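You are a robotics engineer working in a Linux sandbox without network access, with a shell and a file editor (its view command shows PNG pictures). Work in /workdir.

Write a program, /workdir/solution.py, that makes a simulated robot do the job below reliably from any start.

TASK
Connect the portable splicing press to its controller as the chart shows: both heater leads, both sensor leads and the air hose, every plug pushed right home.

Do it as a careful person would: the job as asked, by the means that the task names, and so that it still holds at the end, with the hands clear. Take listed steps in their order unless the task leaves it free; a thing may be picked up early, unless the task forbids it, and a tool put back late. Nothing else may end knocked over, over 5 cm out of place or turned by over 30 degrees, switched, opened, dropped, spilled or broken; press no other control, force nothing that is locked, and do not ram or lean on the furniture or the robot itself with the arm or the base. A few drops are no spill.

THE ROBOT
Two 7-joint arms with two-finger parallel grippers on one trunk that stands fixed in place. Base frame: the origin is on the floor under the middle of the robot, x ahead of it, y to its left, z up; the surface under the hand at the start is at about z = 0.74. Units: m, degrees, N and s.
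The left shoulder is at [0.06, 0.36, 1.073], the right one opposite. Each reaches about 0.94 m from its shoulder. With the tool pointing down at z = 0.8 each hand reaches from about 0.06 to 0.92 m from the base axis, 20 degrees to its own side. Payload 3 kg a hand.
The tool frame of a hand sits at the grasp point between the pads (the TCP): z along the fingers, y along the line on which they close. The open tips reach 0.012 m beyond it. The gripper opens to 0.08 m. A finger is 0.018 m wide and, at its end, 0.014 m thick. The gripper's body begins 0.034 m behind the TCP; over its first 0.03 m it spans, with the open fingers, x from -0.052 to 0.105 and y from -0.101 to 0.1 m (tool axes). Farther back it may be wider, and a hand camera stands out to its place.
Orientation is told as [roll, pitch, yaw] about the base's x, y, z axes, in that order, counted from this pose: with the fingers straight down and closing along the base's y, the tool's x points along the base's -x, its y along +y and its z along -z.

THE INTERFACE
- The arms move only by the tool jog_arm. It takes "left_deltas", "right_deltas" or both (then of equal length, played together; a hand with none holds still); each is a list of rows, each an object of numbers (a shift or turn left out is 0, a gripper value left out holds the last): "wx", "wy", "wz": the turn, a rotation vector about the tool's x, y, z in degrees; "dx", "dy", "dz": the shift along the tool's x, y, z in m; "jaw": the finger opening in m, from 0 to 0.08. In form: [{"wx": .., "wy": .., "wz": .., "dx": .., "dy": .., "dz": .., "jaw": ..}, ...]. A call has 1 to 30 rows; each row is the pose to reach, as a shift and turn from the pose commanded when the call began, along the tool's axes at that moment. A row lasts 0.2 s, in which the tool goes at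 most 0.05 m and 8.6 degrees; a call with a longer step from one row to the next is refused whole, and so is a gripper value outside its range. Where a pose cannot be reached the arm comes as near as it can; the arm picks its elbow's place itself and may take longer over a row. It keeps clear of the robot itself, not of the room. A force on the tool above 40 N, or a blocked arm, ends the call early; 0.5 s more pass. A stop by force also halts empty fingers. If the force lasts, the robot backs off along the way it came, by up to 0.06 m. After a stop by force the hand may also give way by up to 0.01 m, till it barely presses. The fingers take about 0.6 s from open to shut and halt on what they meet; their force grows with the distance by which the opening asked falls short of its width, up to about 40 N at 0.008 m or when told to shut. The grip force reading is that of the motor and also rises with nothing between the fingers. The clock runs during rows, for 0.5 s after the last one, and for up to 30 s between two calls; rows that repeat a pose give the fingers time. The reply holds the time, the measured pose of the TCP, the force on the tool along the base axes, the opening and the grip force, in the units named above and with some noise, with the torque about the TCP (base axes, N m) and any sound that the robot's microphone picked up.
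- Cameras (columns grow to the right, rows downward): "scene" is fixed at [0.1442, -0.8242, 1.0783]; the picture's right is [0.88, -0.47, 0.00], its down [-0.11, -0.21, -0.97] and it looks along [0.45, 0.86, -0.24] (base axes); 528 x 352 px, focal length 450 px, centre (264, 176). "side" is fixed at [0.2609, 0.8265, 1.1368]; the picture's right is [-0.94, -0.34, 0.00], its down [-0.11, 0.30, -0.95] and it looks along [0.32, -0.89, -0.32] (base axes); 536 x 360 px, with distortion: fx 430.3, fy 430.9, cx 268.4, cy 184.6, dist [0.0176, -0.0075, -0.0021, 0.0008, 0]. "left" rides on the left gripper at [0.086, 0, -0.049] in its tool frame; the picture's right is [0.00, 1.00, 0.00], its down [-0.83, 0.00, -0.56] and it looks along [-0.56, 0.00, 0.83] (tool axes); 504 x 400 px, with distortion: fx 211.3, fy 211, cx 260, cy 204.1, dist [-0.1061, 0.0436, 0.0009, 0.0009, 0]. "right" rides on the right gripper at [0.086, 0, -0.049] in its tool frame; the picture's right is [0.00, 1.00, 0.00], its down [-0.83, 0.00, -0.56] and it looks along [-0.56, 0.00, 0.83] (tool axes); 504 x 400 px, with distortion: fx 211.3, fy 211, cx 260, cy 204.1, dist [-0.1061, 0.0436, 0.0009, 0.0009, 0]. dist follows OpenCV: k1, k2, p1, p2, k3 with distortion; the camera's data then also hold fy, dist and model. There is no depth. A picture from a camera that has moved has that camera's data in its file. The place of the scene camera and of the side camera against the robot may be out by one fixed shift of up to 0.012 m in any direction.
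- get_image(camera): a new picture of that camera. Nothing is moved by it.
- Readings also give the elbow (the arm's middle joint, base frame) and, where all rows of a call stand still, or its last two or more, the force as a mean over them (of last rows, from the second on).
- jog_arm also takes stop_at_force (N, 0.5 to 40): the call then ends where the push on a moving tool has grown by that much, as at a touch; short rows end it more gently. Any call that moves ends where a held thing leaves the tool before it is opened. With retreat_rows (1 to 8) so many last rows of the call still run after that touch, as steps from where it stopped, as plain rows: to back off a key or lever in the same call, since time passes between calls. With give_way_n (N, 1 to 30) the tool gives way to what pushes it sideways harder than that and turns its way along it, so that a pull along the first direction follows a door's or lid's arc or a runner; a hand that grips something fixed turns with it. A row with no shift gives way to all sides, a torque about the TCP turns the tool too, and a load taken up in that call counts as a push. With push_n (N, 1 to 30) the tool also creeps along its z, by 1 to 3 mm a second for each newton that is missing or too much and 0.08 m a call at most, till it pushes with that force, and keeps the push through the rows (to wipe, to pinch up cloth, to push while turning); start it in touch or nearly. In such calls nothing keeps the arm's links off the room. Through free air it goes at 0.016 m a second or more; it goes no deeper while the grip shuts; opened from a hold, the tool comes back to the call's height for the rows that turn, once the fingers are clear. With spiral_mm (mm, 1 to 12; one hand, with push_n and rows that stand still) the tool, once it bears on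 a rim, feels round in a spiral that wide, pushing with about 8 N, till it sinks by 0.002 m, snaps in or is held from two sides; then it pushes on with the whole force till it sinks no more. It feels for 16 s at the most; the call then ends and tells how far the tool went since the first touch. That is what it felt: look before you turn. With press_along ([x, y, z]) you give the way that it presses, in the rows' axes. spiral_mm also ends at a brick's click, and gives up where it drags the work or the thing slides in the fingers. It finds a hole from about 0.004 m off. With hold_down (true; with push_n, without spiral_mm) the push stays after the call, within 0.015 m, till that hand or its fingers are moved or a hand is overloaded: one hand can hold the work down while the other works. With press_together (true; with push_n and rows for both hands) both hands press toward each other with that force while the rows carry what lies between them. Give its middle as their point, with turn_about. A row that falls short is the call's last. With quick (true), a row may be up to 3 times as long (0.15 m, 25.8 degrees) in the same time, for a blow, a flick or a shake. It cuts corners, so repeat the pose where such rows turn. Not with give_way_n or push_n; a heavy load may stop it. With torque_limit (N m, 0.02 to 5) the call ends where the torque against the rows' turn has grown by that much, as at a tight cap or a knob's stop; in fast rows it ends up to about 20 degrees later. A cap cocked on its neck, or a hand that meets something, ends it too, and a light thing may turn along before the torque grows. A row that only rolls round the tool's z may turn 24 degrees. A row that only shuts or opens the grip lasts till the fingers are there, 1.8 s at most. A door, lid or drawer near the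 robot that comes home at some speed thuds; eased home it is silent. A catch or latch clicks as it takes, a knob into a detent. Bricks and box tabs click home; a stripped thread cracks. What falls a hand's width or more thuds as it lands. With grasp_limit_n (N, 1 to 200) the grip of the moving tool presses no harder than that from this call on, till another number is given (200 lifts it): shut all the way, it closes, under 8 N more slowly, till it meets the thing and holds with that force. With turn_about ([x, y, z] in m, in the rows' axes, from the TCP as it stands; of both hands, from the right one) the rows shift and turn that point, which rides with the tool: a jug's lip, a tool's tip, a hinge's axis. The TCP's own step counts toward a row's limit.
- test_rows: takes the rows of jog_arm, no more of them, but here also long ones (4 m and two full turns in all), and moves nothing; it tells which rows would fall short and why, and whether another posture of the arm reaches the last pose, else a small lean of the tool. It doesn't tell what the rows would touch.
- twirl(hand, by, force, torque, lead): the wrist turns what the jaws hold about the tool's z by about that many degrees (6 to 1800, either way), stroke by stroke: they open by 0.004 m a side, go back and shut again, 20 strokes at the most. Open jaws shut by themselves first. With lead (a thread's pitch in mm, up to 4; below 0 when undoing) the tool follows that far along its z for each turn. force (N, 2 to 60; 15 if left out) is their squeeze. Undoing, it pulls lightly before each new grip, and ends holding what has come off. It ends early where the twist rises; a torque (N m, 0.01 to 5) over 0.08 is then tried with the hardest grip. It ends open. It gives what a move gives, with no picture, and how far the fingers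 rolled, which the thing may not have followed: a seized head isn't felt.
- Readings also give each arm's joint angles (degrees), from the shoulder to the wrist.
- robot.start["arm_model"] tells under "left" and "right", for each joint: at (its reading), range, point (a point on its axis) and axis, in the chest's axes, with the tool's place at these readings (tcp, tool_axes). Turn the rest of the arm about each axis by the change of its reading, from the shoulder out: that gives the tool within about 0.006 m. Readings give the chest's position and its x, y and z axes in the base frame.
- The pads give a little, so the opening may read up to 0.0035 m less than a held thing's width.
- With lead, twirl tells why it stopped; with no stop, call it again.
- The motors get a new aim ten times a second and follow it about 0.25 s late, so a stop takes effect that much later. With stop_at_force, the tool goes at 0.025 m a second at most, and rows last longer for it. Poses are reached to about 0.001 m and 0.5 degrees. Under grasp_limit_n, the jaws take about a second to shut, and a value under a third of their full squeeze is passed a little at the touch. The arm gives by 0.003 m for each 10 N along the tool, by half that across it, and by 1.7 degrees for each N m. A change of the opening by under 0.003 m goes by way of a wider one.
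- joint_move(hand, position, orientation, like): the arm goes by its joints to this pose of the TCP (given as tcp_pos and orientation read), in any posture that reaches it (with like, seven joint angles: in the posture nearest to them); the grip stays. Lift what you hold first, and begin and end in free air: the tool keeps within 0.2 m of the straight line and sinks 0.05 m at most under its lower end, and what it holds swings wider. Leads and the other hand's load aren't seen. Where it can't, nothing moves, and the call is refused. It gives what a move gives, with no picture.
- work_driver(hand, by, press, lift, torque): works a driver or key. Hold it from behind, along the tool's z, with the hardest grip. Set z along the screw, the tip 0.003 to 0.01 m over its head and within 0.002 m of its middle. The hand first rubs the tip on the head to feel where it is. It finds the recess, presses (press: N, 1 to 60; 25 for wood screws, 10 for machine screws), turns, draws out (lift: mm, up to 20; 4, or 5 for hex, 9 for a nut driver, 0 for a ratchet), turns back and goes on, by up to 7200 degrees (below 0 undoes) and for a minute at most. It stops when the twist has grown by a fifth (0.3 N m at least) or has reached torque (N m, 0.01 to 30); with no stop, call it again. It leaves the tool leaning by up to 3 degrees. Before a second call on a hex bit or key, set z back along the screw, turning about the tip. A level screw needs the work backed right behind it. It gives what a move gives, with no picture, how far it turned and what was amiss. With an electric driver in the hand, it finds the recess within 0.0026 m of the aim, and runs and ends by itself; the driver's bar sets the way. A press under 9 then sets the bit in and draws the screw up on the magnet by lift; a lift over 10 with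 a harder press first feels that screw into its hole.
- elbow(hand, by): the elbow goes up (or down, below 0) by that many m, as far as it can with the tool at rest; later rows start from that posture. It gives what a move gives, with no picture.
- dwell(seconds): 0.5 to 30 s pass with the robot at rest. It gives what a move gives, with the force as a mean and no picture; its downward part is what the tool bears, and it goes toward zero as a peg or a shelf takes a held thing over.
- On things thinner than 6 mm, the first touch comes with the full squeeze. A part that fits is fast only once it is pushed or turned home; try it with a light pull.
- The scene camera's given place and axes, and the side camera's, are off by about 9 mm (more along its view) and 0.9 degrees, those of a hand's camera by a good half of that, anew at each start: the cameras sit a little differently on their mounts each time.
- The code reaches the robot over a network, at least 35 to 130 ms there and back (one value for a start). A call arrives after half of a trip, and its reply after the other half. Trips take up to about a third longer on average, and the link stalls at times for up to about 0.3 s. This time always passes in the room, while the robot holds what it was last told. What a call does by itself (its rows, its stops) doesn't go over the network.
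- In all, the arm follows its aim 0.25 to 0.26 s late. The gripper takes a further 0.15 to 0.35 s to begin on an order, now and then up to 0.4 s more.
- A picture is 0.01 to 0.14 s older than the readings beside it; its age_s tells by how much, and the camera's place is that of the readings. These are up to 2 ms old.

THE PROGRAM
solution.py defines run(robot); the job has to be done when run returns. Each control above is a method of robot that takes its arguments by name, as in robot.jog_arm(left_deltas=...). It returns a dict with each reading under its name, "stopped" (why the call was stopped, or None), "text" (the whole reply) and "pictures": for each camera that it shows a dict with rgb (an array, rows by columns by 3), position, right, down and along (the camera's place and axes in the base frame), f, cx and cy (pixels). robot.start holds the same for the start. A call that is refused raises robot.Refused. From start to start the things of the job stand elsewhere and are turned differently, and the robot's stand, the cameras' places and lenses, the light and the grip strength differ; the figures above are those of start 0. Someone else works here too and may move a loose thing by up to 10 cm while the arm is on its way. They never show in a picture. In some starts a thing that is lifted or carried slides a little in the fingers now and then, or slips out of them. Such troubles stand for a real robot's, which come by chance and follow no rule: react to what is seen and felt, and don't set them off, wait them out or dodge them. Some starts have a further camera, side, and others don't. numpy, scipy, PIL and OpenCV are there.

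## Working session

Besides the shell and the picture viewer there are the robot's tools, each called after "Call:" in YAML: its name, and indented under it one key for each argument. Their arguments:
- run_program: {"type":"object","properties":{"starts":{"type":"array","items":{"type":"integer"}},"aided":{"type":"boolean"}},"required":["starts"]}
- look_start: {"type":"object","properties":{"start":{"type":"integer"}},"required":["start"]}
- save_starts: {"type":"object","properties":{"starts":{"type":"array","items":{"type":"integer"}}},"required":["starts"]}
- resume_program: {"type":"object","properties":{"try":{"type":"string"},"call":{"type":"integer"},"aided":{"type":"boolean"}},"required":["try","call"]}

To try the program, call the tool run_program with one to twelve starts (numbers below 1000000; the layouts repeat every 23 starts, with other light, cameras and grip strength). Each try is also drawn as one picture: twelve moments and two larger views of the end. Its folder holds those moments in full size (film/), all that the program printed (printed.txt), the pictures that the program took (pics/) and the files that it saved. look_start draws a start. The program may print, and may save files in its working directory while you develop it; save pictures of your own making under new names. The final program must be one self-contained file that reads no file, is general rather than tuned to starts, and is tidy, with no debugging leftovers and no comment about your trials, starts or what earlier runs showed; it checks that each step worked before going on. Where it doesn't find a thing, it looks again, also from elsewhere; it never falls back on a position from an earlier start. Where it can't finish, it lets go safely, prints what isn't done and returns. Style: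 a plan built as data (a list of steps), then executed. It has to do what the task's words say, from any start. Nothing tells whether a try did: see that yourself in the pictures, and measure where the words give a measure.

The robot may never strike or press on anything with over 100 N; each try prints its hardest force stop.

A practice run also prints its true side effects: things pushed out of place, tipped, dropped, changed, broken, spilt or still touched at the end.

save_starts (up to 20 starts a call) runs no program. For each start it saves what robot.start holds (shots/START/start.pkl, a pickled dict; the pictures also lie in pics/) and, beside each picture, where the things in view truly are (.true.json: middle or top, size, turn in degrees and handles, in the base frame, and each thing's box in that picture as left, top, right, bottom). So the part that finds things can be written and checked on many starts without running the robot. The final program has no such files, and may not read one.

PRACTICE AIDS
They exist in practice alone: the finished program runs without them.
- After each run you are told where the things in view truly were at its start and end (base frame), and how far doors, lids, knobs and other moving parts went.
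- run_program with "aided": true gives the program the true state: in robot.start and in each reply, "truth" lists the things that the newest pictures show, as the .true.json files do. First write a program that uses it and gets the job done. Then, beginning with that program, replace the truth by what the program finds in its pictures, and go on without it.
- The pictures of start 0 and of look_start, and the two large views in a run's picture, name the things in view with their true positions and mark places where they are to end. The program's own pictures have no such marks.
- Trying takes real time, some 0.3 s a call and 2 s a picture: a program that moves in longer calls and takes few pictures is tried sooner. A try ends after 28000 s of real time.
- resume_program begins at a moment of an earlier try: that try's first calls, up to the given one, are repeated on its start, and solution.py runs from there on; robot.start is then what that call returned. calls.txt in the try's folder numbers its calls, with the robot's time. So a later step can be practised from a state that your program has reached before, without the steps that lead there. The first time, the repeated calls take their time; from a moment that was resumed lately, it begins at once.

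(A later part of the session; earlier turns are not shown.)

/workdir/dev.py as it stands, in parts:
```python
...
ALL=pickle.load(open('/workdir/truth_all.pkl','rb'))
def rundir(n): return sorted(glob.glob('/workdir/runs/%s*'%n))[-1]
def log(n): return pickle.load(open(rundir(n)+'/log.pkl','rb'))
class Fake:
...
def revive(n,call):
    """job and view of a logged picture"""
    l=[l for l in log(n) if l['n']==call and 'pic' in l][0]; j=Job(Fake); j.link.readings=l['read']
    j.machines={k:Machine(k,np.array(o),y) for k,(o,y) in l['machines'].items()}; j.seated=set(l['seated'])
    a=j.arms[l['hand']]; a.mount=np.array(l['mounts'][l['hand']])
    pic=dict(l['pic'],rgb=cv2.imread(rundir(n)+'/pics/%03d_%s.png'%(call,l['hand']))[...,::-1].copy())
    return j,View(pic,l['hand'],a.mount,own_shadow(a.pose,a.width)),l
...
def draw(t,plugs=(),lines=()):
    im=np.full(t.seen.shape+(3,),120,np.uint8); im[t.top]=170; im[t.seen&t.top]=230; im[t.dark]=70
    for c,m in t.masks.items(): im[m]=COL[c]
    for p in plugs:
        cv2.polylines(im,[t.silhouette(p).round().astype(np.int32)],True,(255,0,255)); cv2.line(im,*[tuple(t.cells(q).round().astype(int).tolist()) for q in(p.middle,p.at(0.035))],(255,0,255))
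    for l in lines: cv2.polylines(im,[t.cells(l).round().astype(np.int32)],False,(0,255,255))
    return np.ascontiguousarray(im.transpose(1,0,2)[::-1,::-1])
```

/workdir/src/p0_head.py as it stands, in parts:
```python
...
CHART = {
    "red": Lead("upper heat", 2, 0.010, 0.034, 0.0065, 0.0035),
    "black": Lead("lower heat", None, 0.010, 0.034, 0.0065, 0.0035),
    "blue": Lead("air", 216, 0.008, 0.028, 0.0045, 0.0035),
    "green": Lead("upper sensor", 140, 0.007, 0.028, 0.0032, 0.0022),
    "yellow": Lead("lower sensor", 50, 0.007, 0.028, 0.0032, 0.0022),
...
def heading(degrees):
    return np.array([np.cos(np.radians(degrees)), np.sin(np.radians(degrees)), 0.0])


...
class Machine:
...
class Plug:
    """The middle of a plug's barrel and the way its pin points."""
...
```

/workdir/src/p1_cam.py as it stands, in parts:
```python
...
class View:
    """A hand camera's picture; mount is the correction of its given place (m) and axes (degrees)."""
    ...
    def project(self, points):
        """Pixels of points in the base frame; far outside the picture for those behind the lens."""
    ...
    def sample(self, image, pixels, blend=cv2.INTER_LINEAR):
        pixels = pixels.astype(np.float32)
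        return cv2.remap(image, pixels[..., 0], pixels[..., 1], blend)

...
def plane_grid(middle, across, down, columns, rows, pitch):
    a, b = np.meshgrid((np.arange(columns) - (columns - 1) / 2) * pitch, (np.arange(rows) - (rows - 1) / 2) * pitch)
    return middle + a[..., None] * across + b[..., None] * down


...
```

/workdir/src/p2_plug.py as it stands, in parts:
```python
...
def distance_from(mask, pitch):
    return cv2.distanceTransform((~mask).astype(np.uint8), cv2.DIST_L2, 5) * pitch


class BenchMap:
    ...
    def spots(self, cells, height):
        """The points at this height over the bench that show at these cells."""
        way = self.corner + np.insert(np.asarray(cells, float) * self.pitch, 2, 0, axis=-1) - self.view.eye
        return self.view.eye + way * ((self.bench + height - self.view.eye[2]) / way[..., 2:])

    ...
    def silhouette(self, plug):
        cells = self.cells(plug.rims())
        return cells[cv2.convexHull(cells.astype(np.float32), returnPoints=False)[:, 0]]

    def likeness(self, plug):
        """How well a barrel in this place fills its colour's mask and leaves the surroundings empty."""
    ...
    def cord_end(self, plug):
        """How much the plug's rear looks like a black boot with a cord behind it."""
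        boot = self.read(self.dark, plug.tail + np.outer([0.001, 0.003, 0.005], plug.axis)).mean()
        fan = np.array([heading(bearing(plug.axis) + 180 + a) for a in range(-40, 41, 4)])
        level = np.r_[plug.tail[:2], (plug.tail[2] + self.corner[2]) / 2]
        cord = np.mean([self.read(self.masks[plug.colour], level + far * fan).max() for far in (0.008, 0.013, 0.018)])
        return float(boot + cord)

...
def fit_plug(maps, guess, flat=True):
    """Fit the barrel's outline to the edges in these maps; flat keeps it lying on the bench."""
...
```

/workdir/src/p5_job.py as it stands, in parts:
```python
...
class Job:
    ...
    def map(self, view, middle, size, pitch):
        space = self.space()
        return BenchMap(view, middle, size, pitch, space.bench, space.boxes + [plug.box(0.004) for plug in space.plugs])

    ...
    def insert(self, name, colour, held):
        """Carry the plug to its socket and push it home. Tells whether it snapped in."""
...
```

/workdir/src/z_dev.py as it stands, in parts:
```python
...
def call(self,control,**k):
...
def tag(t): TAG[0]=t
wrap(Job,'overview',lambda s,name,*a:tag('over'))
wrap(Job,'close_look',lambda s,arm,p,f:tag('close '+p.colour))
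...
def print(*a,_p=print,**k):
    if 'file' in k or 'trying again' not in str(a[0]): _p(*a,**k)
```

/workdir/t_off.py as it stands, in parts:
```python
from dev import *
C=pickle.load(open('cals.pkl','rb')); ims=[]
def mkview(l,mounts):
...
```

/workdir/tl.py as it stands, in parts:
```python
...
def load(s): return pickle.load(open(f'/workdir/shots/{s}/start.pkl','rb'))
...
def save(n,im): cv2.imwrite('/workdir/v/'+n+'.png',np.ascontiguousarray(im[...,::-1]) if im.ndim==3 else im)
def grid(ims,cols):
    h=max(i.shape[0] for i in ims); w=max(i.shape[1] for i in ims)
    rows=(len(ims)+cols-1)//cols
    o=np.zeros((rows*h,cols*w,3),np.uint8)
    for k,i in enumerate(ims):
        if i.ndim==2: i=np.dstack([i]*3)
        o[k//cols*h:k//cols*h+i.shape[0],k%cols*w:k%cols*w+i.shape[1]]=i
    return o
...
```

```bash
cd /workdir && cat > tr.sh <<'EOF'
#!/bin/bash
# tr.sh RUN [from_call] [to_call]
d=$(ls -d /workdir/runs/$1* | tail -1)
awk -v a=${2:-0} -v b=${3:-99999} '$1>=a && $1<=b' $d/trace.txt | grep -v 'test:' | grep -v "stop:.*\['snap'\]" | sed -E 's/ q \[.*//; s/stop: stopped in row [0-9]+ \([a-z]+ hand\): /stop: /; s/it sank and bears[^[]*/SANK /; s/the force on the tool changed[^[]*/touch /; s/off\(mm\) lat\/up\/in//; s/^ +//; s/ +/ /g; s/, /,/g' | cut -d' ' -f1,3- | cut -c1-150
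EOF
chmod +x tr.sh; ./tr.sh 011_start28 24 | head -130
```

```text
27 grip blue [0.612,0.266] 93 r8.0 face -15 skew 72 lean 0 jaw 80 cost 3.1
32 stop: touch [] [0.6125,0.2661,0.7523] [0.1,-0.4,0.5]
34 picked firm=False w 48.5 [14.6,-0.3,5.1]
36 stop: the held thing left the tool; the commanded pose is now the measured one [] [0.5484,0.2521,0.782] [0.1,0.0,0.3]
36 TROUBLE travel the hand met something on its way
40 STEP 4 connect press yellow
46 grip yellow [0.518,0.351] 92 firm r7.0 face 72 skew -20 lean 30 jaw 38 cost 2.6
51 picked firm=True w 12.8 [-18.1,-0.8,21.5]
61 stop: SANK [] [0.6924,0.1464,0.7887] [-2.5,0.3,-0.7]
62 insert False [-1.2,-3.9,-36.8] w 12.6
65 stop: touch [] [0.4442,0.4886,0.7599] [-0.4,0.7,3.6]
67 laid [0.445,0.488] face 87
74 grip yellow [0.441,0.508] 83 firm r7.0 face 73 skew -10 lean 30 jaw 32 cost 0.1
81 picked firm=True w 12.6 [-19.2,-0.0,21.2]
86 stop: SANK [] [0.6943,0.1499,0.7843] [0.2,-0.4,0.6]
93 insert False [-1.2,5.4,-35.3] w 12.6
105 stop: None ['thud,thud,thud'] [0.4545,0.511,0.7841] [-0.4,-0.8,-0.5]
106 stop: touch [] [0.4552,0.5118,0.7678] [-0.2,0.9,3.5]
108 laid [0.454,0.511] face 63
117 grip yellow [0.444,0.53] 125 r7.0 face -60 skew -5 lean 0 jaw 28 cost 1.2
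119 stop: touch [] [0.4438,0.5292,0.7523] [-0.5,0.2,-0.4]
121 picked firm=False w 12.8 [14.8,0.6,6.0]
126 laid [0.497,0.548] face -117
132 grip yellow [0.492,0.55] 99 firm r7.0 face 79 skew -20 lean 30 jaw 38 cost 0.3
137 picked firm=True w 12.7 [-18.4,0.1,20.5]
144 stop: SANK [] [0.6874,0.1472,0.7954] [-2.2,0.4,-0.9]
148 insert False [5.3,-0.9,-34.6] w 12.6
151 stop: touch [] [0.4936,0.5377,0.7665] [1.8,-0.1,3.6]
153 laid [0.494,0.537] face 63
159 grip yellow [0.519,0.541] 9 firm r7.0 face 9 skew 0 lean 30 jaw 27 cost 0.0
166 picked firm=True w 12.5 [-17.5,-0.4,20.8]
172 insert True [-0.7,-0.4,0.3] w 12.5
174 STEP 5 connect press black
186 grip black [0.455,0.488] 100 firm r10.0 face 70 skew -30 lean 30 jaw 52 cost 0.6
192 picked firm=True w 18.6 [-20.0,-0.2,18.7]
198 insert True [-0.6,-1.5,-5.0] w 18.6
200 STEP 6 connect press green
210 TROUBLE find_plug the green plug was not found
222 TROUBLE find_plug the green plug was not found
234 TROUBLE find_plug the green plug was not found
246 TROUBLE find_plug the green plug was not found
258 TROUBLE find_plug the green plug was not found
270 TROUBLE find_plug the green plug was not found
282 TROUBLE find_plug the green plug was not found
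294 TROUBLE find_plug the green plug was not found
296 FAILED the green plug would not go into the press
296 STEP 7 connect press blue
311 grip blue [0.51,0.3] 101 r8.0 face -75 skew 4 lean 0 jaw 29 cost 1.2
317 stop: the force on the tool passed its limit at 40 N (the readings are from after the [] [0.5105,0.3006,0.7524] [-0.4,-0.2,0.3]
318 picked firm=False w 26.0 [13.2,-0.4,5.1]
321 stop: touch [] [0.4797,0.3242,0.7643] [0.3,-0.2,0.8]
323 laid [0.479,0.323] face -92
329 grip blue [0.514,0.3] 101 firm r8.0 face 91 skew -10 lean 30 jaw 34 cost 0.1
335 picked firm=True w 14.6 [-18.6,0.3,19.6]
340 insert True [0.4,-0.2,-0.7] w 14.6
342 STEP 8 connect press red
348 grip red [0.584,0.433] 90 firm r10.0 face 60 skew -30 lean 30 jaw 52 cost 0.7
356 picked firm=True w 18.7 [-20.1,0.1,18.2]
362 insert True [-0.5,-0.8,-4.8] w 18.6
364 STEP 9 make_room controller
367 STEP 10 connect controller red
373 grip red [0.578,-0.141] -85 r10.0 face 15 skew -80 lean 0 jaw 80 cost 3.7
378 stop: touch [] [0.5783,-0.1407,0.7586] [0.2,0.2,3.4]
380 picked firm=False w 46.4 [4.9,-17.5,12.9]
385 laid [0.455,0.041] face -13
391 grip red [0.467,0.038] -106 firm r10.0 face 84 skew 10 lean -31 jaw 38 cost 1.1
398 picked firm=True w 18.8 [13.9,-0.1,15.6]
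406 stop: SANK [] [0.7636,0.028,0.8279] [0.3,0.1,0.9]
412 stop: SANK [] [0.7638,0.0277,0.8281] [1.7,0.0,0.1]
413 insert False [-0.1,1.8,-37.6] w 18.7
416 stop: touch [] [0.4552,0.0426,0.7608] [0.9,0.1,0.8]
418 laid [0.454,0.042] face 66
424 grip red [0.457,0.04] -125 r10.0 face 0 skew -55 lean -30 jaw 80 cost 2.8
429 stop: touch [] [0.4617,0.0407,0.7575] [0.1,-1.1,1.2]
431 picked firm=False w 36.5 [14.3,-0.2,17.7]
434 stop: touch [] [0.5798,0.0145,0.7575] [0.0,-0.5,0.4]
436 laid [0.58,0.014] face 66
442 grip red [0.578,0.01] -68 firm r10.0 face 112 skew 0 lean -31 jaw 33 cost 0.7
449 picked firm=True w 18.7 [14.2,-1.2,15.3]
457 stop: SANK [] [0.7622,0.0281,0.8245] [-0.4,1.8,-5.2]
462 stop: SANK [] [0.762,0.0278,0.8265] [-1.1,0.0,0.5]
463 insert False [-1.3,0.5,-37.7] w 18.7
466 stop: touch [] [0.4973,0.0138,0.7606] [0.6,0.0,2.0]
468 laid [0.497,0.015] face 67
474 grip red [0.497,0.01] -112 firm r10.0 face 68 skew 0 lean -31 jaw 28 cost 2.0
479 stop: touch [] [0.4983,0.0119,0.7604] [-0.9,-0.5,0.9]
481 picked firm=True w 18.6 [11.3,0.5,19.6]
489 insert True [-0.1,0.2,-2.0] w 18.6
491 STEP 11 connect controller black
497 grip black [0.488,-0.185] -77 firm r10.0 face 93 skew -10 lean -39 jaw 38 cost 0.1
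504 picked firm=True w 18.4 [12.9,-0.1,18.1]
512 insert True [-1.0,0.5,-2.0] w 18.4
514 STEP 12 connect controller blue
521 grip blue [0.604,-0.133] -56 firm r8.0 face 124 skew 0 lean -39 jaw 29 cost 1.0
528 picked firm=True w 14.6 [12.5,-0.8,20.1]
535 insert True [-1.6,1.9,-1.9] w 14.7
537 STEP 13 connect controller green
547 TROUBLE find_plug the green plug was not found
559 TROUBLE find_plug the green plug was not found
571 TROUBLE find_plug the green plug was not found
583 TROUBLE find_plug the green plug was not found
595 TROUBLE find_plug the green plug was not found
607 TROUBLE find_plug the green plug was not found
619 TROUBLE find_plug the green plug was not found
631 TROUBLE find_plug the green plug was not found
633 FAILED the green plug would not go into the controller
633 END
```

```bash
cd /workdir && cat > sh.py <<'EOF'
"""sh.py RUN [call...]  : shows the hand pictures nearest after these calls"""
import sys
from tl import *
run=sorted(glob.glob('/workdir/runs/%s*'%sys.argv[1]))[-1]
L=[l for l in pickle.load(open(run+'/log.pkl','rb')) if 'pic' in l]
if len(sys.argv)==2: print([(l['n'],l['tag']) for l in L]); sys.exit()
ims=[]
for a in sys.argv[2:]:
    l=next(l for l in L if l['n']>=int(a)); im=cv2.imread(run+'/pics/%03d_%s.png'%(l['n'],l['hand']))[::-1,::-1,::-1].copy()[30:]
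    cv2.putText(im,'%d %s %s'%(l['n'],l['hand'][0],l['tag']),(5,im.shape[0]-8),0,0.6,(255,0,255),2); ims.append(im)
save('a',grid(ims,4 if len(ims)>6 else 3 if len(ims)>4 else 2))
EOF
python sh.py 011_start28 24 38 69 109 127 175; python - <<'EOF'
import sys; sys.path.insert(0,'/workdir')
from dev import *
for r in('011_start28','011_start24','011_start30','011_start10'):
    L=log(r); l=[l for l in L if l.get('step')==3][0]; s=int(r[9:])%23
    print(r,{k:((np.array(v[0])-ALL[s][0][k][0])*1e3,round(v[1]-ALL[s][0][k][1],2)) for k,v in l['machines'].items()})
for l in log('011_start28'):
    if l.get('truth'):
        t=[(t['centre'],t['yaw']) for t in l['truth'] if t['name'].startswith('portable')]
        if t and l['n']<370: print(l['n'],t,end='; ')
EOF
sed -n '/^  5[0-9] \|^  6[0-2] /p' runs/011_start28/trace.txt | cut -c1-260
```

```text
011_start28 {'press': (array([ 0.5558,  0.7394, -0.6591]), -0.18), 'controller': (array([-6.3758,  5.2746, -0.6591]), np.float64(0.65))}
011_start24 {'press': (array([ 0.2376, -0.3318, -0.1727]), -0.08), 'controller': (array([ 0.0251, -0.0296, -0.1727]), 0.09)}
011_start30 {'press': (array([-0.246 ,  0.7184,  0.1089]), -0.08), 'controller': (array([0.8454, 5.2509, 0.1089]), np.float64(0.42))}
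011_start10 {'press': (array([0.2881, 0.7558, 0.0282]), 0.46), 'controller': (array([-2.0695, -8.7037,  0.0282]), np.float64(0.14))}
2 [([0.759, 0.261, 0.824], -82.0)]; 4 [([0.759, 0.261, 0.824], -82.0)]; 6 [([0.759, 0.261, 0.824], -82.0)]; 8 [([0.759, 0.261, 0.824], -82.0)]; 10 [([0.759, 0.261, 0.824], -82.0)]; 23 [([0.759, 0.261, 0.824], -82.0)]; 26 [([0.759, 0.261, 0.824], -82.0)]; 40 [([0.759, 0.261, 0.824], -82.0)]; 42 [([0.759, 0.261, 0.824], -82.0)]; 45 [([0.759, 0.261, 0.824], -82.0)]; 69 [([0.759, 0.261, 0.824], -82.0)]; 110 [([0.759, 0.261, 0.824], -82.0)]; 128 [([0.759, 0.261, 0.824], -82.0)]; 131 [([0.759, 0.261, 0.824], -82.0)]; 155 [([0.759, 0.261, 0.824], -82.0)]; 158 [([0.759, 0.261, 0.824], -82.0)]; 176 [([0.759, 0.261, 0.824], -82.0)]; 179 [([0.759, 0.261, 0.824], -82.0)]; 202 [([0.759, 0.261, 0.824], -82.0)]; 204 [([0.759, 0.261, 0.824], -82.0)]; 206 [([0.759, 0.261, 0.824], -82.0)]; 208 [([0.759, 0.261, 0.824], -82.0)]; 210 [([0.759, 0.261, 0.824], -82.0)]; 214 [([0.759, 0.261, 0.824], -82.0)]; 216 [([0.759, 0.261, 0.824], -82.0)]; 218 [([0.759, 0.261, 0.824], -82.0)]; 220 [([0.759, 0.261, 0.824], -82.0)]; 222 [([0.759, 0.261, 0.824], -82.0)]; 226 [([0.759, 0.261, 0.824], -82.0)]; 228 [([0.759, 0.261, 0.824], -82.0)]; 230 [([0.759, 0.261, 0.824], -82.0)]; 232 [([0.759, 0.261, 0.824], -82.0)]; 234 [([0.759, 0.261, 0.824], -82.0)]; 238 [([0.759, 0.261, 0.824], -82.0)]; 240 [([0.759, 0.261, 0.824], -82.0)]; 242 [([0.759, 0.261, 0.824], -82.0)]; 244 [([0.759, 0.261, 0.824], -82.0)]; 246 [([0.759, 0.261, 0.824], -82.0)]; 250 [([0.759, 0.261, 0.824], -82.0)]; 252 [([0.759, 0.261, 0.824], -82.0)]; 254 [([0.759, 0.261, 0.824], -82.0)]; 256 [([0.759, 0.261, 0.824], -82.0)]; 258 [([0.759, 0.261, 0.824], -82.0)]; 262 [([0.759, 0.261, 0.824], -82.0)]; 264 [([0.759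, 0.261, 0.824], -82.0)]; 266 [([0.759, 0.261, 0.824], -82.0)]; 268 [([0.759, 0.261, 0.824], -82.0)]; 270 [([0.759, 0.261, 0.824], -82.0)]; 274 [([0.759, 0.261, 0.824], -82.0)]; 276 [([0.759, 0.261, 0.824], -82.0)]; 278 [([0.759, 0.261, 0.824], -82.0)]; 280 [([0.759, 0.261, 0.824], -82.0)]; 282 [([0.759, 0.261, 0.824], -82.0)]; 286 [([0.759, 0.261, 0.824], -82.0)]; 288 [([0.759, 0.261, 0.824], -82.0)]; 290 [([0.759, 0.261, 0.824], -82.0)]; 292 [([0.759, 0.261, 0.824], -82.0)]; 294 [([0.759, 0.261, 0.824], -82.0)]; 298 [([0.759, 0.261, 0.824], -82.0)]; 301 [([0.759, 0.261, 0.824], -82.0)]; 325 [([0.759, 0.261, 0.824], -82.0)]; 328 [([0.759, 0.261, 0.824], -82.0)]; 344 [([0.759, 0.261, 0.824], -82.0)]; 347 [([0.759, 0.261, 0.824], -82.0)];   51   73.2   picked firm=True w 12.8 [-18.1, -0.8, 21.5]
  61  110.1    stop: stopped in row 3 (left hand): it sank and bears again, or is held from two sides; the commanded pose is now th [] [0.6924, 0.1464, 0.7887] [-2.5, 0.3, -0.7]
  62  111.8   insert False off(mm) lat/up/in [-1.2, -3.9, -36.8] w 12.6 q [56.0, 46.0, -32.0, 124.0, 4.0, -10.0, 41.0][ WARN:0@0.022] global loadsave.cpp:275 findDecoder imread_('/workdir/runs/011_start28/pics/026_left.png'): can't open/read file: check file path/integrity
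Traceback (most recent call last):
  File "/workdir/sh.py", line 9, in <module>
    l=next(l for l in L if l['n']>=int(a)); im=cv2.imread(run+'/pics/%03d_%s.png'%(l['n'],l['hand']))[::-1,::-1,::-1].copy()[30:]
                                               ~~~~~~~~~~~~~~~~~~~~~~~~~~~~~~~~~~~~~~~~~~~~~~~~~~~~~~^^^^^^^^^^^^^^^^
TypeError: 'NoneType' object is not subscriptable
```

View /workdir/v/a.png

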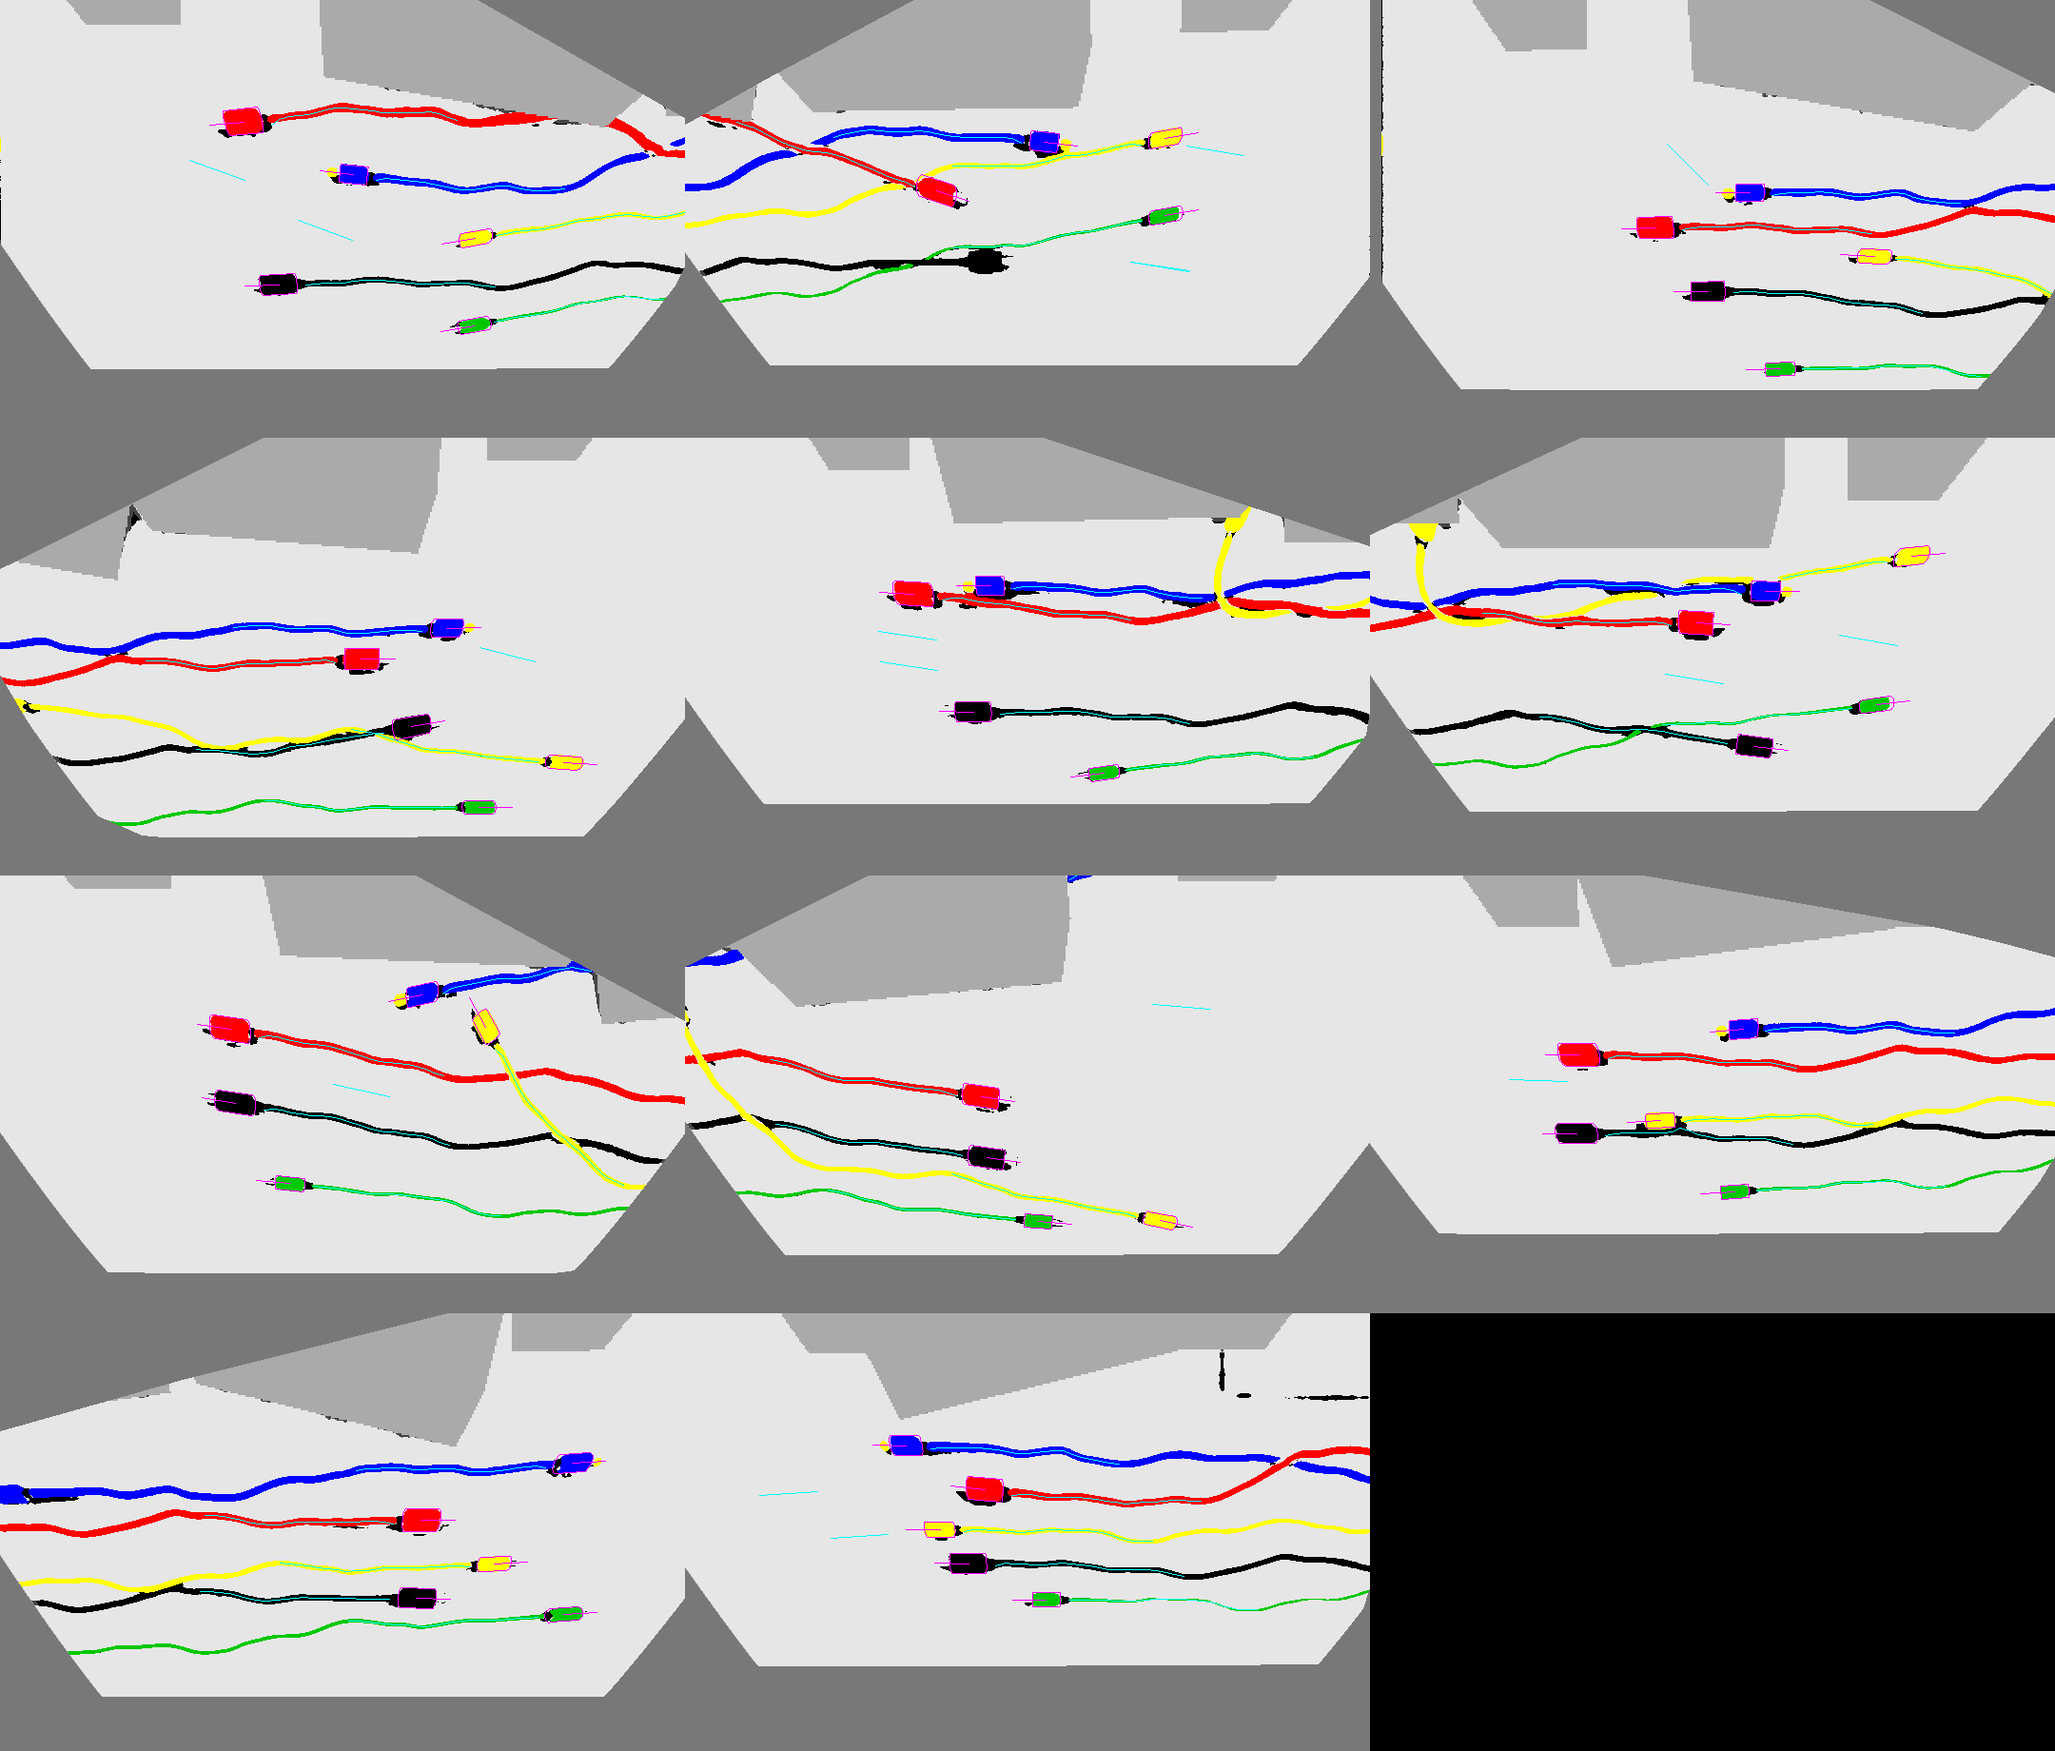

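```bash
cd /workdir && ls runs/011_start28/pics | grep png | tr '\n' ' '; echo; sed -n '24,30p' runs/011_start28/calls.txt; wc -l runs/011_start28/calls.txt; ls runs/011_start28 runs/011_start28/film; python sh.py 011_start28 | cut -c1-600
```

```text
000_left.png 000_right.png 000_scene.png 000_side.png 002_left.png 005_left.png 007_left.png 009_left.png 012_left.png 014_right.png 017_right.png 019_right.png 022_right.png 024_right.png 028_left.png 032_left.png 050_left.png 052_left.png 056_left.png 086_left.png 089_left.png 132_left.png 136_left.png 152_left.png 156_left.png 183_left.png 187_left.png 206_left.png 210_left.png 234_left.png 236_left.png 238_left.png 240_left.png 242_left.png 247_left.png 249_left.png 251_left.png 253_left.png 255_left.png 259_left.png 261_left.png 264_left.png 266_left.png 268_left.png 272_left.png 274_left.png 276_left.png 278_left.png 280_left.png 285_left.png 287_left.png 289_left.png 291_left.png 293_left.png 297_left.png 299_left.png 302_left.png 304_left.png 306_left.png 310_left.png 312_left.png 314_left.png 316_left.png 318_left.png 323_left.png 325_left.png 327_left.png 329_left.png 331_left.png 335_left.png 338_left.png 363_left.png 366_left.png 383_left.png 386_left.png 407_right.png 409_right.png 413_right.png 428_right.png 431_right.png 463_right.png 466_right.png 482_right.png 485_right.png 515_right.png 518_right.png 539_right.png 542_right.png 564_right.png 567_right.png 587_right.png 589_right.png 591_right.png 593_right.png 595_right.png 599_right.png 601_right.png 603_right.png 605_right.png 607_right.png 611_right.png 614_right.png 616_right.png 618_right.png 620_right.png 624_right.png 626_right.png 628_right.png 630_right.png 632_right.png 636_right.png 638_right.png 640_right.png 642_right.png 644_right.png 648_right.png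 650_right.png 653_right.png 655_right.png 657_right.png 661_right.png 663_right.png 665_right.png 667_right.png 669_right.png 673_right.png 675_right.png 677_right.png 679_right.png 681_right.png 
24 34.6 s test_rows
25 36.6 s jog_arm
26 36.7 s get_image
27 37.0 s test_rows
28 39.0 s jog_arm
29 40.5 s jog_arm
30 41.4 s jog_arm
633 runs/011_start28/calls.txt
runs/011_start28:
calls.txt
film
film.png
log.pkl
pics
printed.txt
solution.py
trace.txt

runs/011_start28/film:
00_0s.png
01_24s.png
02_59s.png
03_97s.png
04_165s.png
05_223s.png
06_328s.png
07_410s.png
08_565s.png
09_702s.png
10_917s.png
11_1008s.png
[(2, ''), (4, ''), (6, ''), (8, ''), (10, ''), (12, ''), (14, ''), (16, ''), (18, ''), (20, ''), (23, 'over'), (26, 'close blue'), (40, 'over'), (42, 'over'), (45, 'close yellow'), (69, 'over'), (72, 'close yellow'), (110, 'over'), (113, 'close yellow'), (128, 'over'), (131, 'close yellow'), (155, 'over'), (158, 'close yellow'), (176, 'over'), (179, 'close black'), (202, 'over'), (204, 'over'), (206, 'over'), (208, 'over'), (210, 'over'), (214, 'over'), (216, 'over'), (218, 'over'), (220, 'over'), (222, 'over'), (226, 'over'), (228, 'over'), (230, 'over'), (232, 'over'), (234, 'over'), (238, '
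```

```bash
cd /workdir && cat >> tl.py <<'EOF'
def pics(run):
    run=sorted(glob.glob('/workdir/runs/%s*'%run))[-1]
    L=[l for l in pickle.load(open(run+'/log.pkl','rb')) if 'pic' in l]
    F=sorted((f for f in glob.glob(run+'/pics/*.png') if not os.path.basename(f).startswith('000')),key=lambda f:int(os.path.basename(f).split('_')[0]))
    for l,f in zip(L,F[len(F)-len(L):]): l['file']=f
    return L
EOF
cat > sh.py <<'EOF'
"""sh.py RUN [call...]  : shows the hand pictures nearest after these calls"""
import sys
from tl import *
ims=[]
for a in sys.argv[1:]:
    if '_' in a: L=pics(a); continue
    l=next(l for l in L if l['n']>=int(a)); im=cv2.imread(l['file'])[::-1,::-1,::-1].copy()[30:]
    cv2.putText(im,'%d %s %s'%(l['n'],l['hand'][0],l['tag']),(5,im.shape[0]-8),0,0.6,(255,0,255),2); ims.append(im)
save('a',grid(ims,4 if len(ims)>6 else 3 if len(ims)>4 else 2))
EOF
sed -i "s|l=\[l for l in log(n) if l\['n'\]==call and 'pic' in l\]\[0\]|l=next(l for l in tl.pics(n) if l['n']>=call)|; s|cv2.imread(rundir(n)+'/pics/%03d_%s.png'%(call,l\['hand'\]))|cv2.imread(l['file'])|" dev.py
python sh.py 011_start28 23 42 45 69 110 128
```

```text
(no output)
```

View /workdir/v/a.png

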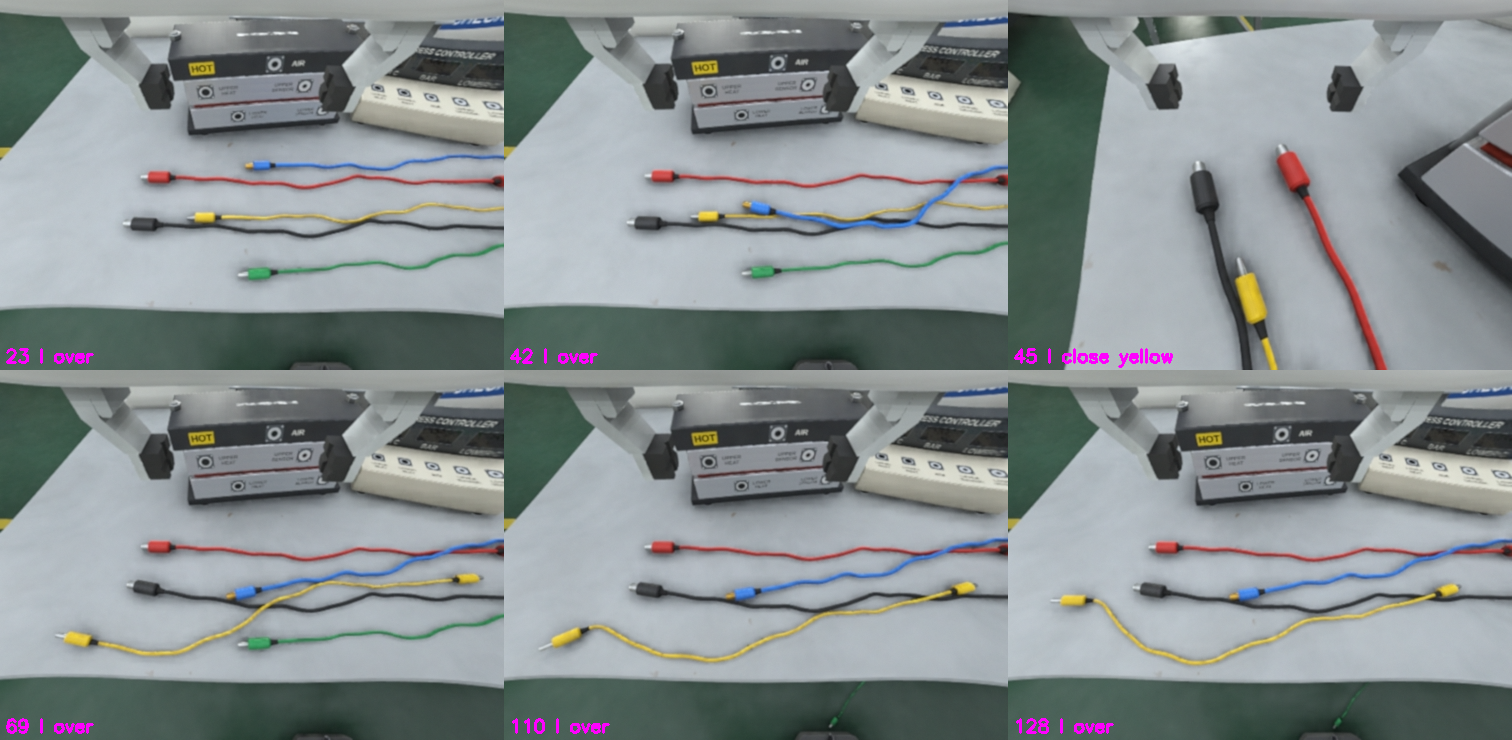

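```bash
cd /workdir && ./tr.sh 011_start30 24 | grep -v "stop: touch" | awk '!/TROUBLE/ || !seen[$3$5]++' | head -90; python sh.py 011_start24 245 248 011_start30 215 270 330 011_start24 384; python - <<'EOF'
import sys; sys.path.insert(0,'/workdir')
import tl
m=tl.load(0)['arm_model']['left']; print(m['range'])
EOF
```

```text
24 STEP 2 calibrate
24 STEP 3 make_room press
31 grip blue [0.728,0.294] 89 r8.0 face -45 skew 46 lean 30 jaw 63 cost 2.9
38 picked firm=False w 14.6 [12.5,0.2,1.5]
44 laid [0.683,0.444] face -86
46 STEP 4 connect press yellow
52 grip yellow [0.642,0.262] 90 r7.0 face -15 skew 75 lean 0 jaw 80 cost 3.9
58 picked firm=False w 47.8 [14.7,0.6,7.8]
60 stop: the held thing left the tool; the commanded pose is now the measured one [] [0.543,0.3424,0.7852] [-0.5,0.1,-1.4]
60 TROUBLE travel the hand met something on its way
68 grip yellow [0.546,0.34] 62 firm r7.0 face 62 skew 0 lean 30 jaw 27 cost 0.0
74 picked firm=True w 12.8 [-18.1,0.1,20.3]
81 insert True [0.0,-0.5,-0.3] w 12.7
83 STEP 5 connect press black
89 grip black [0.606,0.232] 90 firm r10.0 face 90 skew 0 lean 30 jaw 33 cost 0.0
96 picked firm=True w 18.6 [-19.7,-0.4,18.4]
101 insert True [-0.5,-0.1,0.3] w 18.6
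103 STEP 6 connect press green
109 grip green [0.568,0.151] 90 firm r7.0 face 90 skew 0 lean 30 jaw 27 cost 0.0
116 picked firm=True w 12.8 [-18.7,0.1,19.7]
123 insert True [0.2,-0.6,-1.0] w 12.8
125 STEP 7 connect press blue
131 grip blue [0.685,0.435] 94 firm r8.0 face 84 skew -10 lean 30 jaw 34 cost 0.1
136 picked firm=True w 14.8 [-18.8,-0.0,19.3]
143 stop: SANK [] [0.7656,0.1507,0.8878] [4.0,0.0,-0.3]
149 insert True [0.1,0.0,-2.3] w 14.3
151 STEP 8 connect press red
157 grip red [0.677,0.218] 93 r10.0 face -45 skew 42 lean 30 jaw 64 cost 2.2
162 picked firm=False w 36.2 [13.9,-0.1,-0.8]
167 laid [0.548,0.369] face -87
173 grip red [0.545,0.373] 76 firm r10.0 face 76 skew 0 lean 30 jaw 33 cost 0.0
178 picked firm=True w 18.7 [-19.7,0.6,18.4]
185 insert True [0.1,-0.1,0.2] w 19.0
187 STEP 9 make_room controller
190 STEP 10 connect controller red
196 grip red [0.701,-0.189] -62 firm r10.0 face 138 skew 20 lean -39 jaw 44 cost 1.7
201 picked firm=True w 19.1 [11.5,-0.9,17.5]
209 stop: SANK [] [0.8219,-0.0706,0.8238] [0.5,0.9,-2.6]
215 insert True [0.5,-0.2,0.5] w 18.8
217 STEP 11 connect controller black
223 grip black [0.601,-0.287] -86 r10.0 face 30 skew -64 lean 0 jaw 80 cost 3.3
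230 picked firm=False w 46.8 [16.7,-0.3,5.8]
235 laid [0.65,-0.135] face 80
241 grip black [0.646,-0.135] -33 r10.0 face -45 skew -12 lean 0 jaw 37 cost 1.4
248 picked firm=False w 18.4 [-16.8,-0.6,3.1]
253 laid [0.65,-0.155] face -100
259 grip black [0.646,-0.19] -58 firm r10.0 face 102 skew -20 lean -39 jaw 44 cost 0.5
266 picked firm=True w 18.7 [11.9,-0.3,17.5]
270 insert True [0.5,0.7,-0.9] w 18.7
272 STEP 12 connect controller blue
276 TROUBLE travel the arm fell short of its goal
320 FAILED the blue plug would not go into the controller
320 STEP 13 connect controller green
326 grip green [0.562,-0.27] -71 firm r7.0 face 99 skew -10 lean -39 jaw 32 cost 0.2
333 picked firm=True w 12.8 [12.6,0.5,21.9]
338 insert True [1.1,0.0,-0.1] w 12.8
340 STEP 14 connect controller yellow
388 FAILED the yellow plug would not go into the controller
388 END
[[-164.0, 164.0], [-99.0, 99.0], [-164.0, 164.0], [6.0, 174.0], [-164.0, 164.0], [-33.0, 179.0], [-209.0, 119.0]]
```

View /workdir/v/a.png

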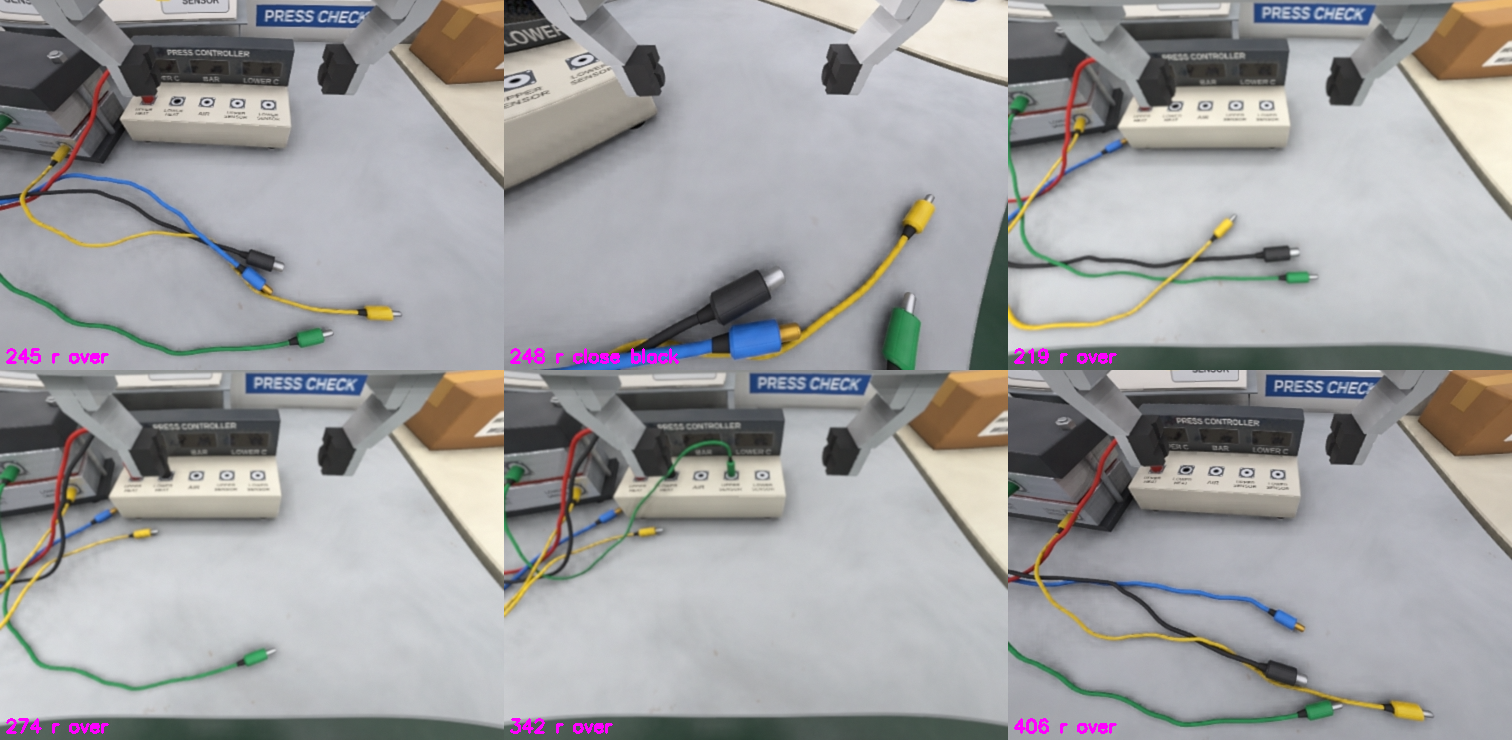

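```bash
cd /workdir && cat > t_b.py <<'EOF'
from dev import *
ims=[]
def cand(t,colour):
    lead=CHART[colour]; out=[]
    bulk = cv2.GaussianBlur(t.masks[colour].astype(np.float32), (0, 0), 0.9 * lead.radius / t.pitch)
    peaks = np.argwhere((bulk > 0.45) & (bulk == cv2.dilate(bulk, np.ones((int(0.02 / t.pitch),) * 2))))
    for cell in peaks:
        middle=t.spots(cell[::-1],lead.radius)
        g=max([Plug(colour, middle + along * heading(a), heading(a)) for a in range(0, 180, 15) for along in (0, -0.005, 0.005)],key=t.likeness)
        p=fit_plug([t],g); p=max(p,replace(p,axis=-p.axis),key=t.cord_end); print(round(t.likeness(g),2),round(t.likeness(p),2),t.cord_end(p)); out.append(p)
    return out
j,v,l=revive('011_start24',248); t=j.map(v,v.eye,(0.24,0.24),0.0006); ims.append(draw(t,cand(t,'black')))
ims.append(np.ascontiguousarray(v.sample(v.rgb,v.project(plane_grid(np.r_[v.eye[:2],0.7435],heading(0),heading(90),400,400,0.0006))).transpose(1,0,2)[::-1,::-1]))
C=pickle.load(open('cals.pkl','rb')); mounts,M,run=C[23]; j=Job(Fake); j.machines={k:Machine(k,*v) for k,v in M.items()}
l=[l for l in pickle.load(open(run+'/log.pkl','rb')) if l[0]=='overview'][1]
v=View(l[2],'right',mounts['right']); mid=ALL[0][1]['black'][1][0]; t=j.map(v,mid,(0.24,0.24),0.0006); ims.append(draw(t,cand(t,'black')))
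ims.append(np.ascontiguousarray(v.sample(v.rgb,v.project(plane_grid(np.r_[mid[:2],0.7435],heading(0),heading(90),400,400,0.0006))).transpose(1,0,2)[::-1,::-1]))
tl.save('a',tl.grid(ims,4))
EOF
python t_b.py
```

```text
0.44 0.49 2.0
0.6 0.55 2.0
```

View /workdir/v/a.png

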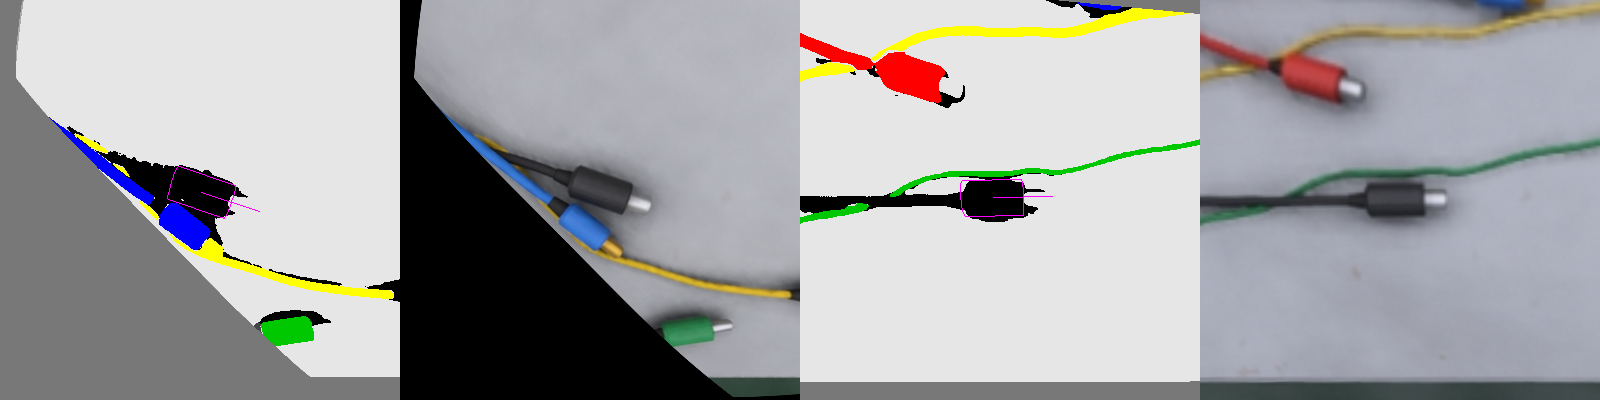

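```bash
cd /workdir && sed -i 's|        self.masks\["black"\] = self.dark \& (distance_from|        self.shade = value / light\n&|' src/p2_plug.py && cat > t_b2.py <<'EOF'
from dev import *
C=pickle.load(open('cals.pkl','rb'))
for s,(mounts,M,run) in C.items():
    j=Job(Fake); j.machines={k:Machine(k,*v) for k,v in M.items()}; out=[]
    for l in pickle.load(open(run+'/log.pkl','rb')):
        if l[0] in('overview','hover black') :
            v=View(l[2],l[1],mounts[l[1]]); c,u=ALL[s%23][1]['black'][l[1]=='right']; p=Plug('black',c-u*0.0015,u)
            t=j.map(v,c,(0.24,0.24),0.0006); m=np.zeros(t.seen.shape,np.uint8); cv2.fillConvexPoly(m,t.silhouette(p).round().astype(np.int32),1); m=m>0
            din=distance_from(~m,t.pitch); dout=distance_from(m,t.pitch)
            out.append('%s|%s'%(' '.join('%2d'%(100*x) for x in np.percentile(t.shade[din>0.0015],[10,50,90])),' '.join('%2d'%(100*x) for x in np.percentile(t.shade[(dout>0.002)&(dout<0.004)],[20,35,50]))))
    print(s,'   '.join(out))
EOF
python t_b2.py
```

```text
23 25 35 43|67 73 78   16 33 47|72 79 86   28 38 51|52 57 62   28 34 42|70 72 74
24 30 38 46|62 68 77   16 35 53|69 82 88   24 33 42|62 70 79   26 30 37|62 71 76
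25 24 36 43|65 72 79   15 34 47|61 74 89   26 36 42|66 70 75   32 36 43|73 75 78
26 22 34 45|64 69 75   16 34 51|76 82 88   24 33 41|64 69 76   27 31 38|68 73 74
28 24 39 47|69 74 82   17 35 49|71 79 86   27 39 46|68 73 83   32 37 42|70 78 81
30 25 36 44|64 70 77   17 36 49|74 82 90
32 22 34 45|67 73 81   16 34 48|68 78 88   26 36 43|70 75 79   27 33 40|72 78 80
36 22 35 46|62 69 76   22 34 46|76 79 81   25 36 45|65 68 76   28 34 41|72 79 81
38 25 37 48|73 78 83   16 36 49|73 83 87   26 38 45|67 73 77   29 35 42|67 76 80
39 24 35 44|69 76 80   15 32 48|64 77 90   22 35 46|68 74 84   28 34 42|71 78 80
41 26 39 46|61 67 74   19 36 47|72 78 84   22 34 42|63 65 73   29 34 40|72 78 81
43 22 32 44|73 78 83   14 33 48|67 78 91   24 34 44|70 75 82   27 33 41|68 78 81
```

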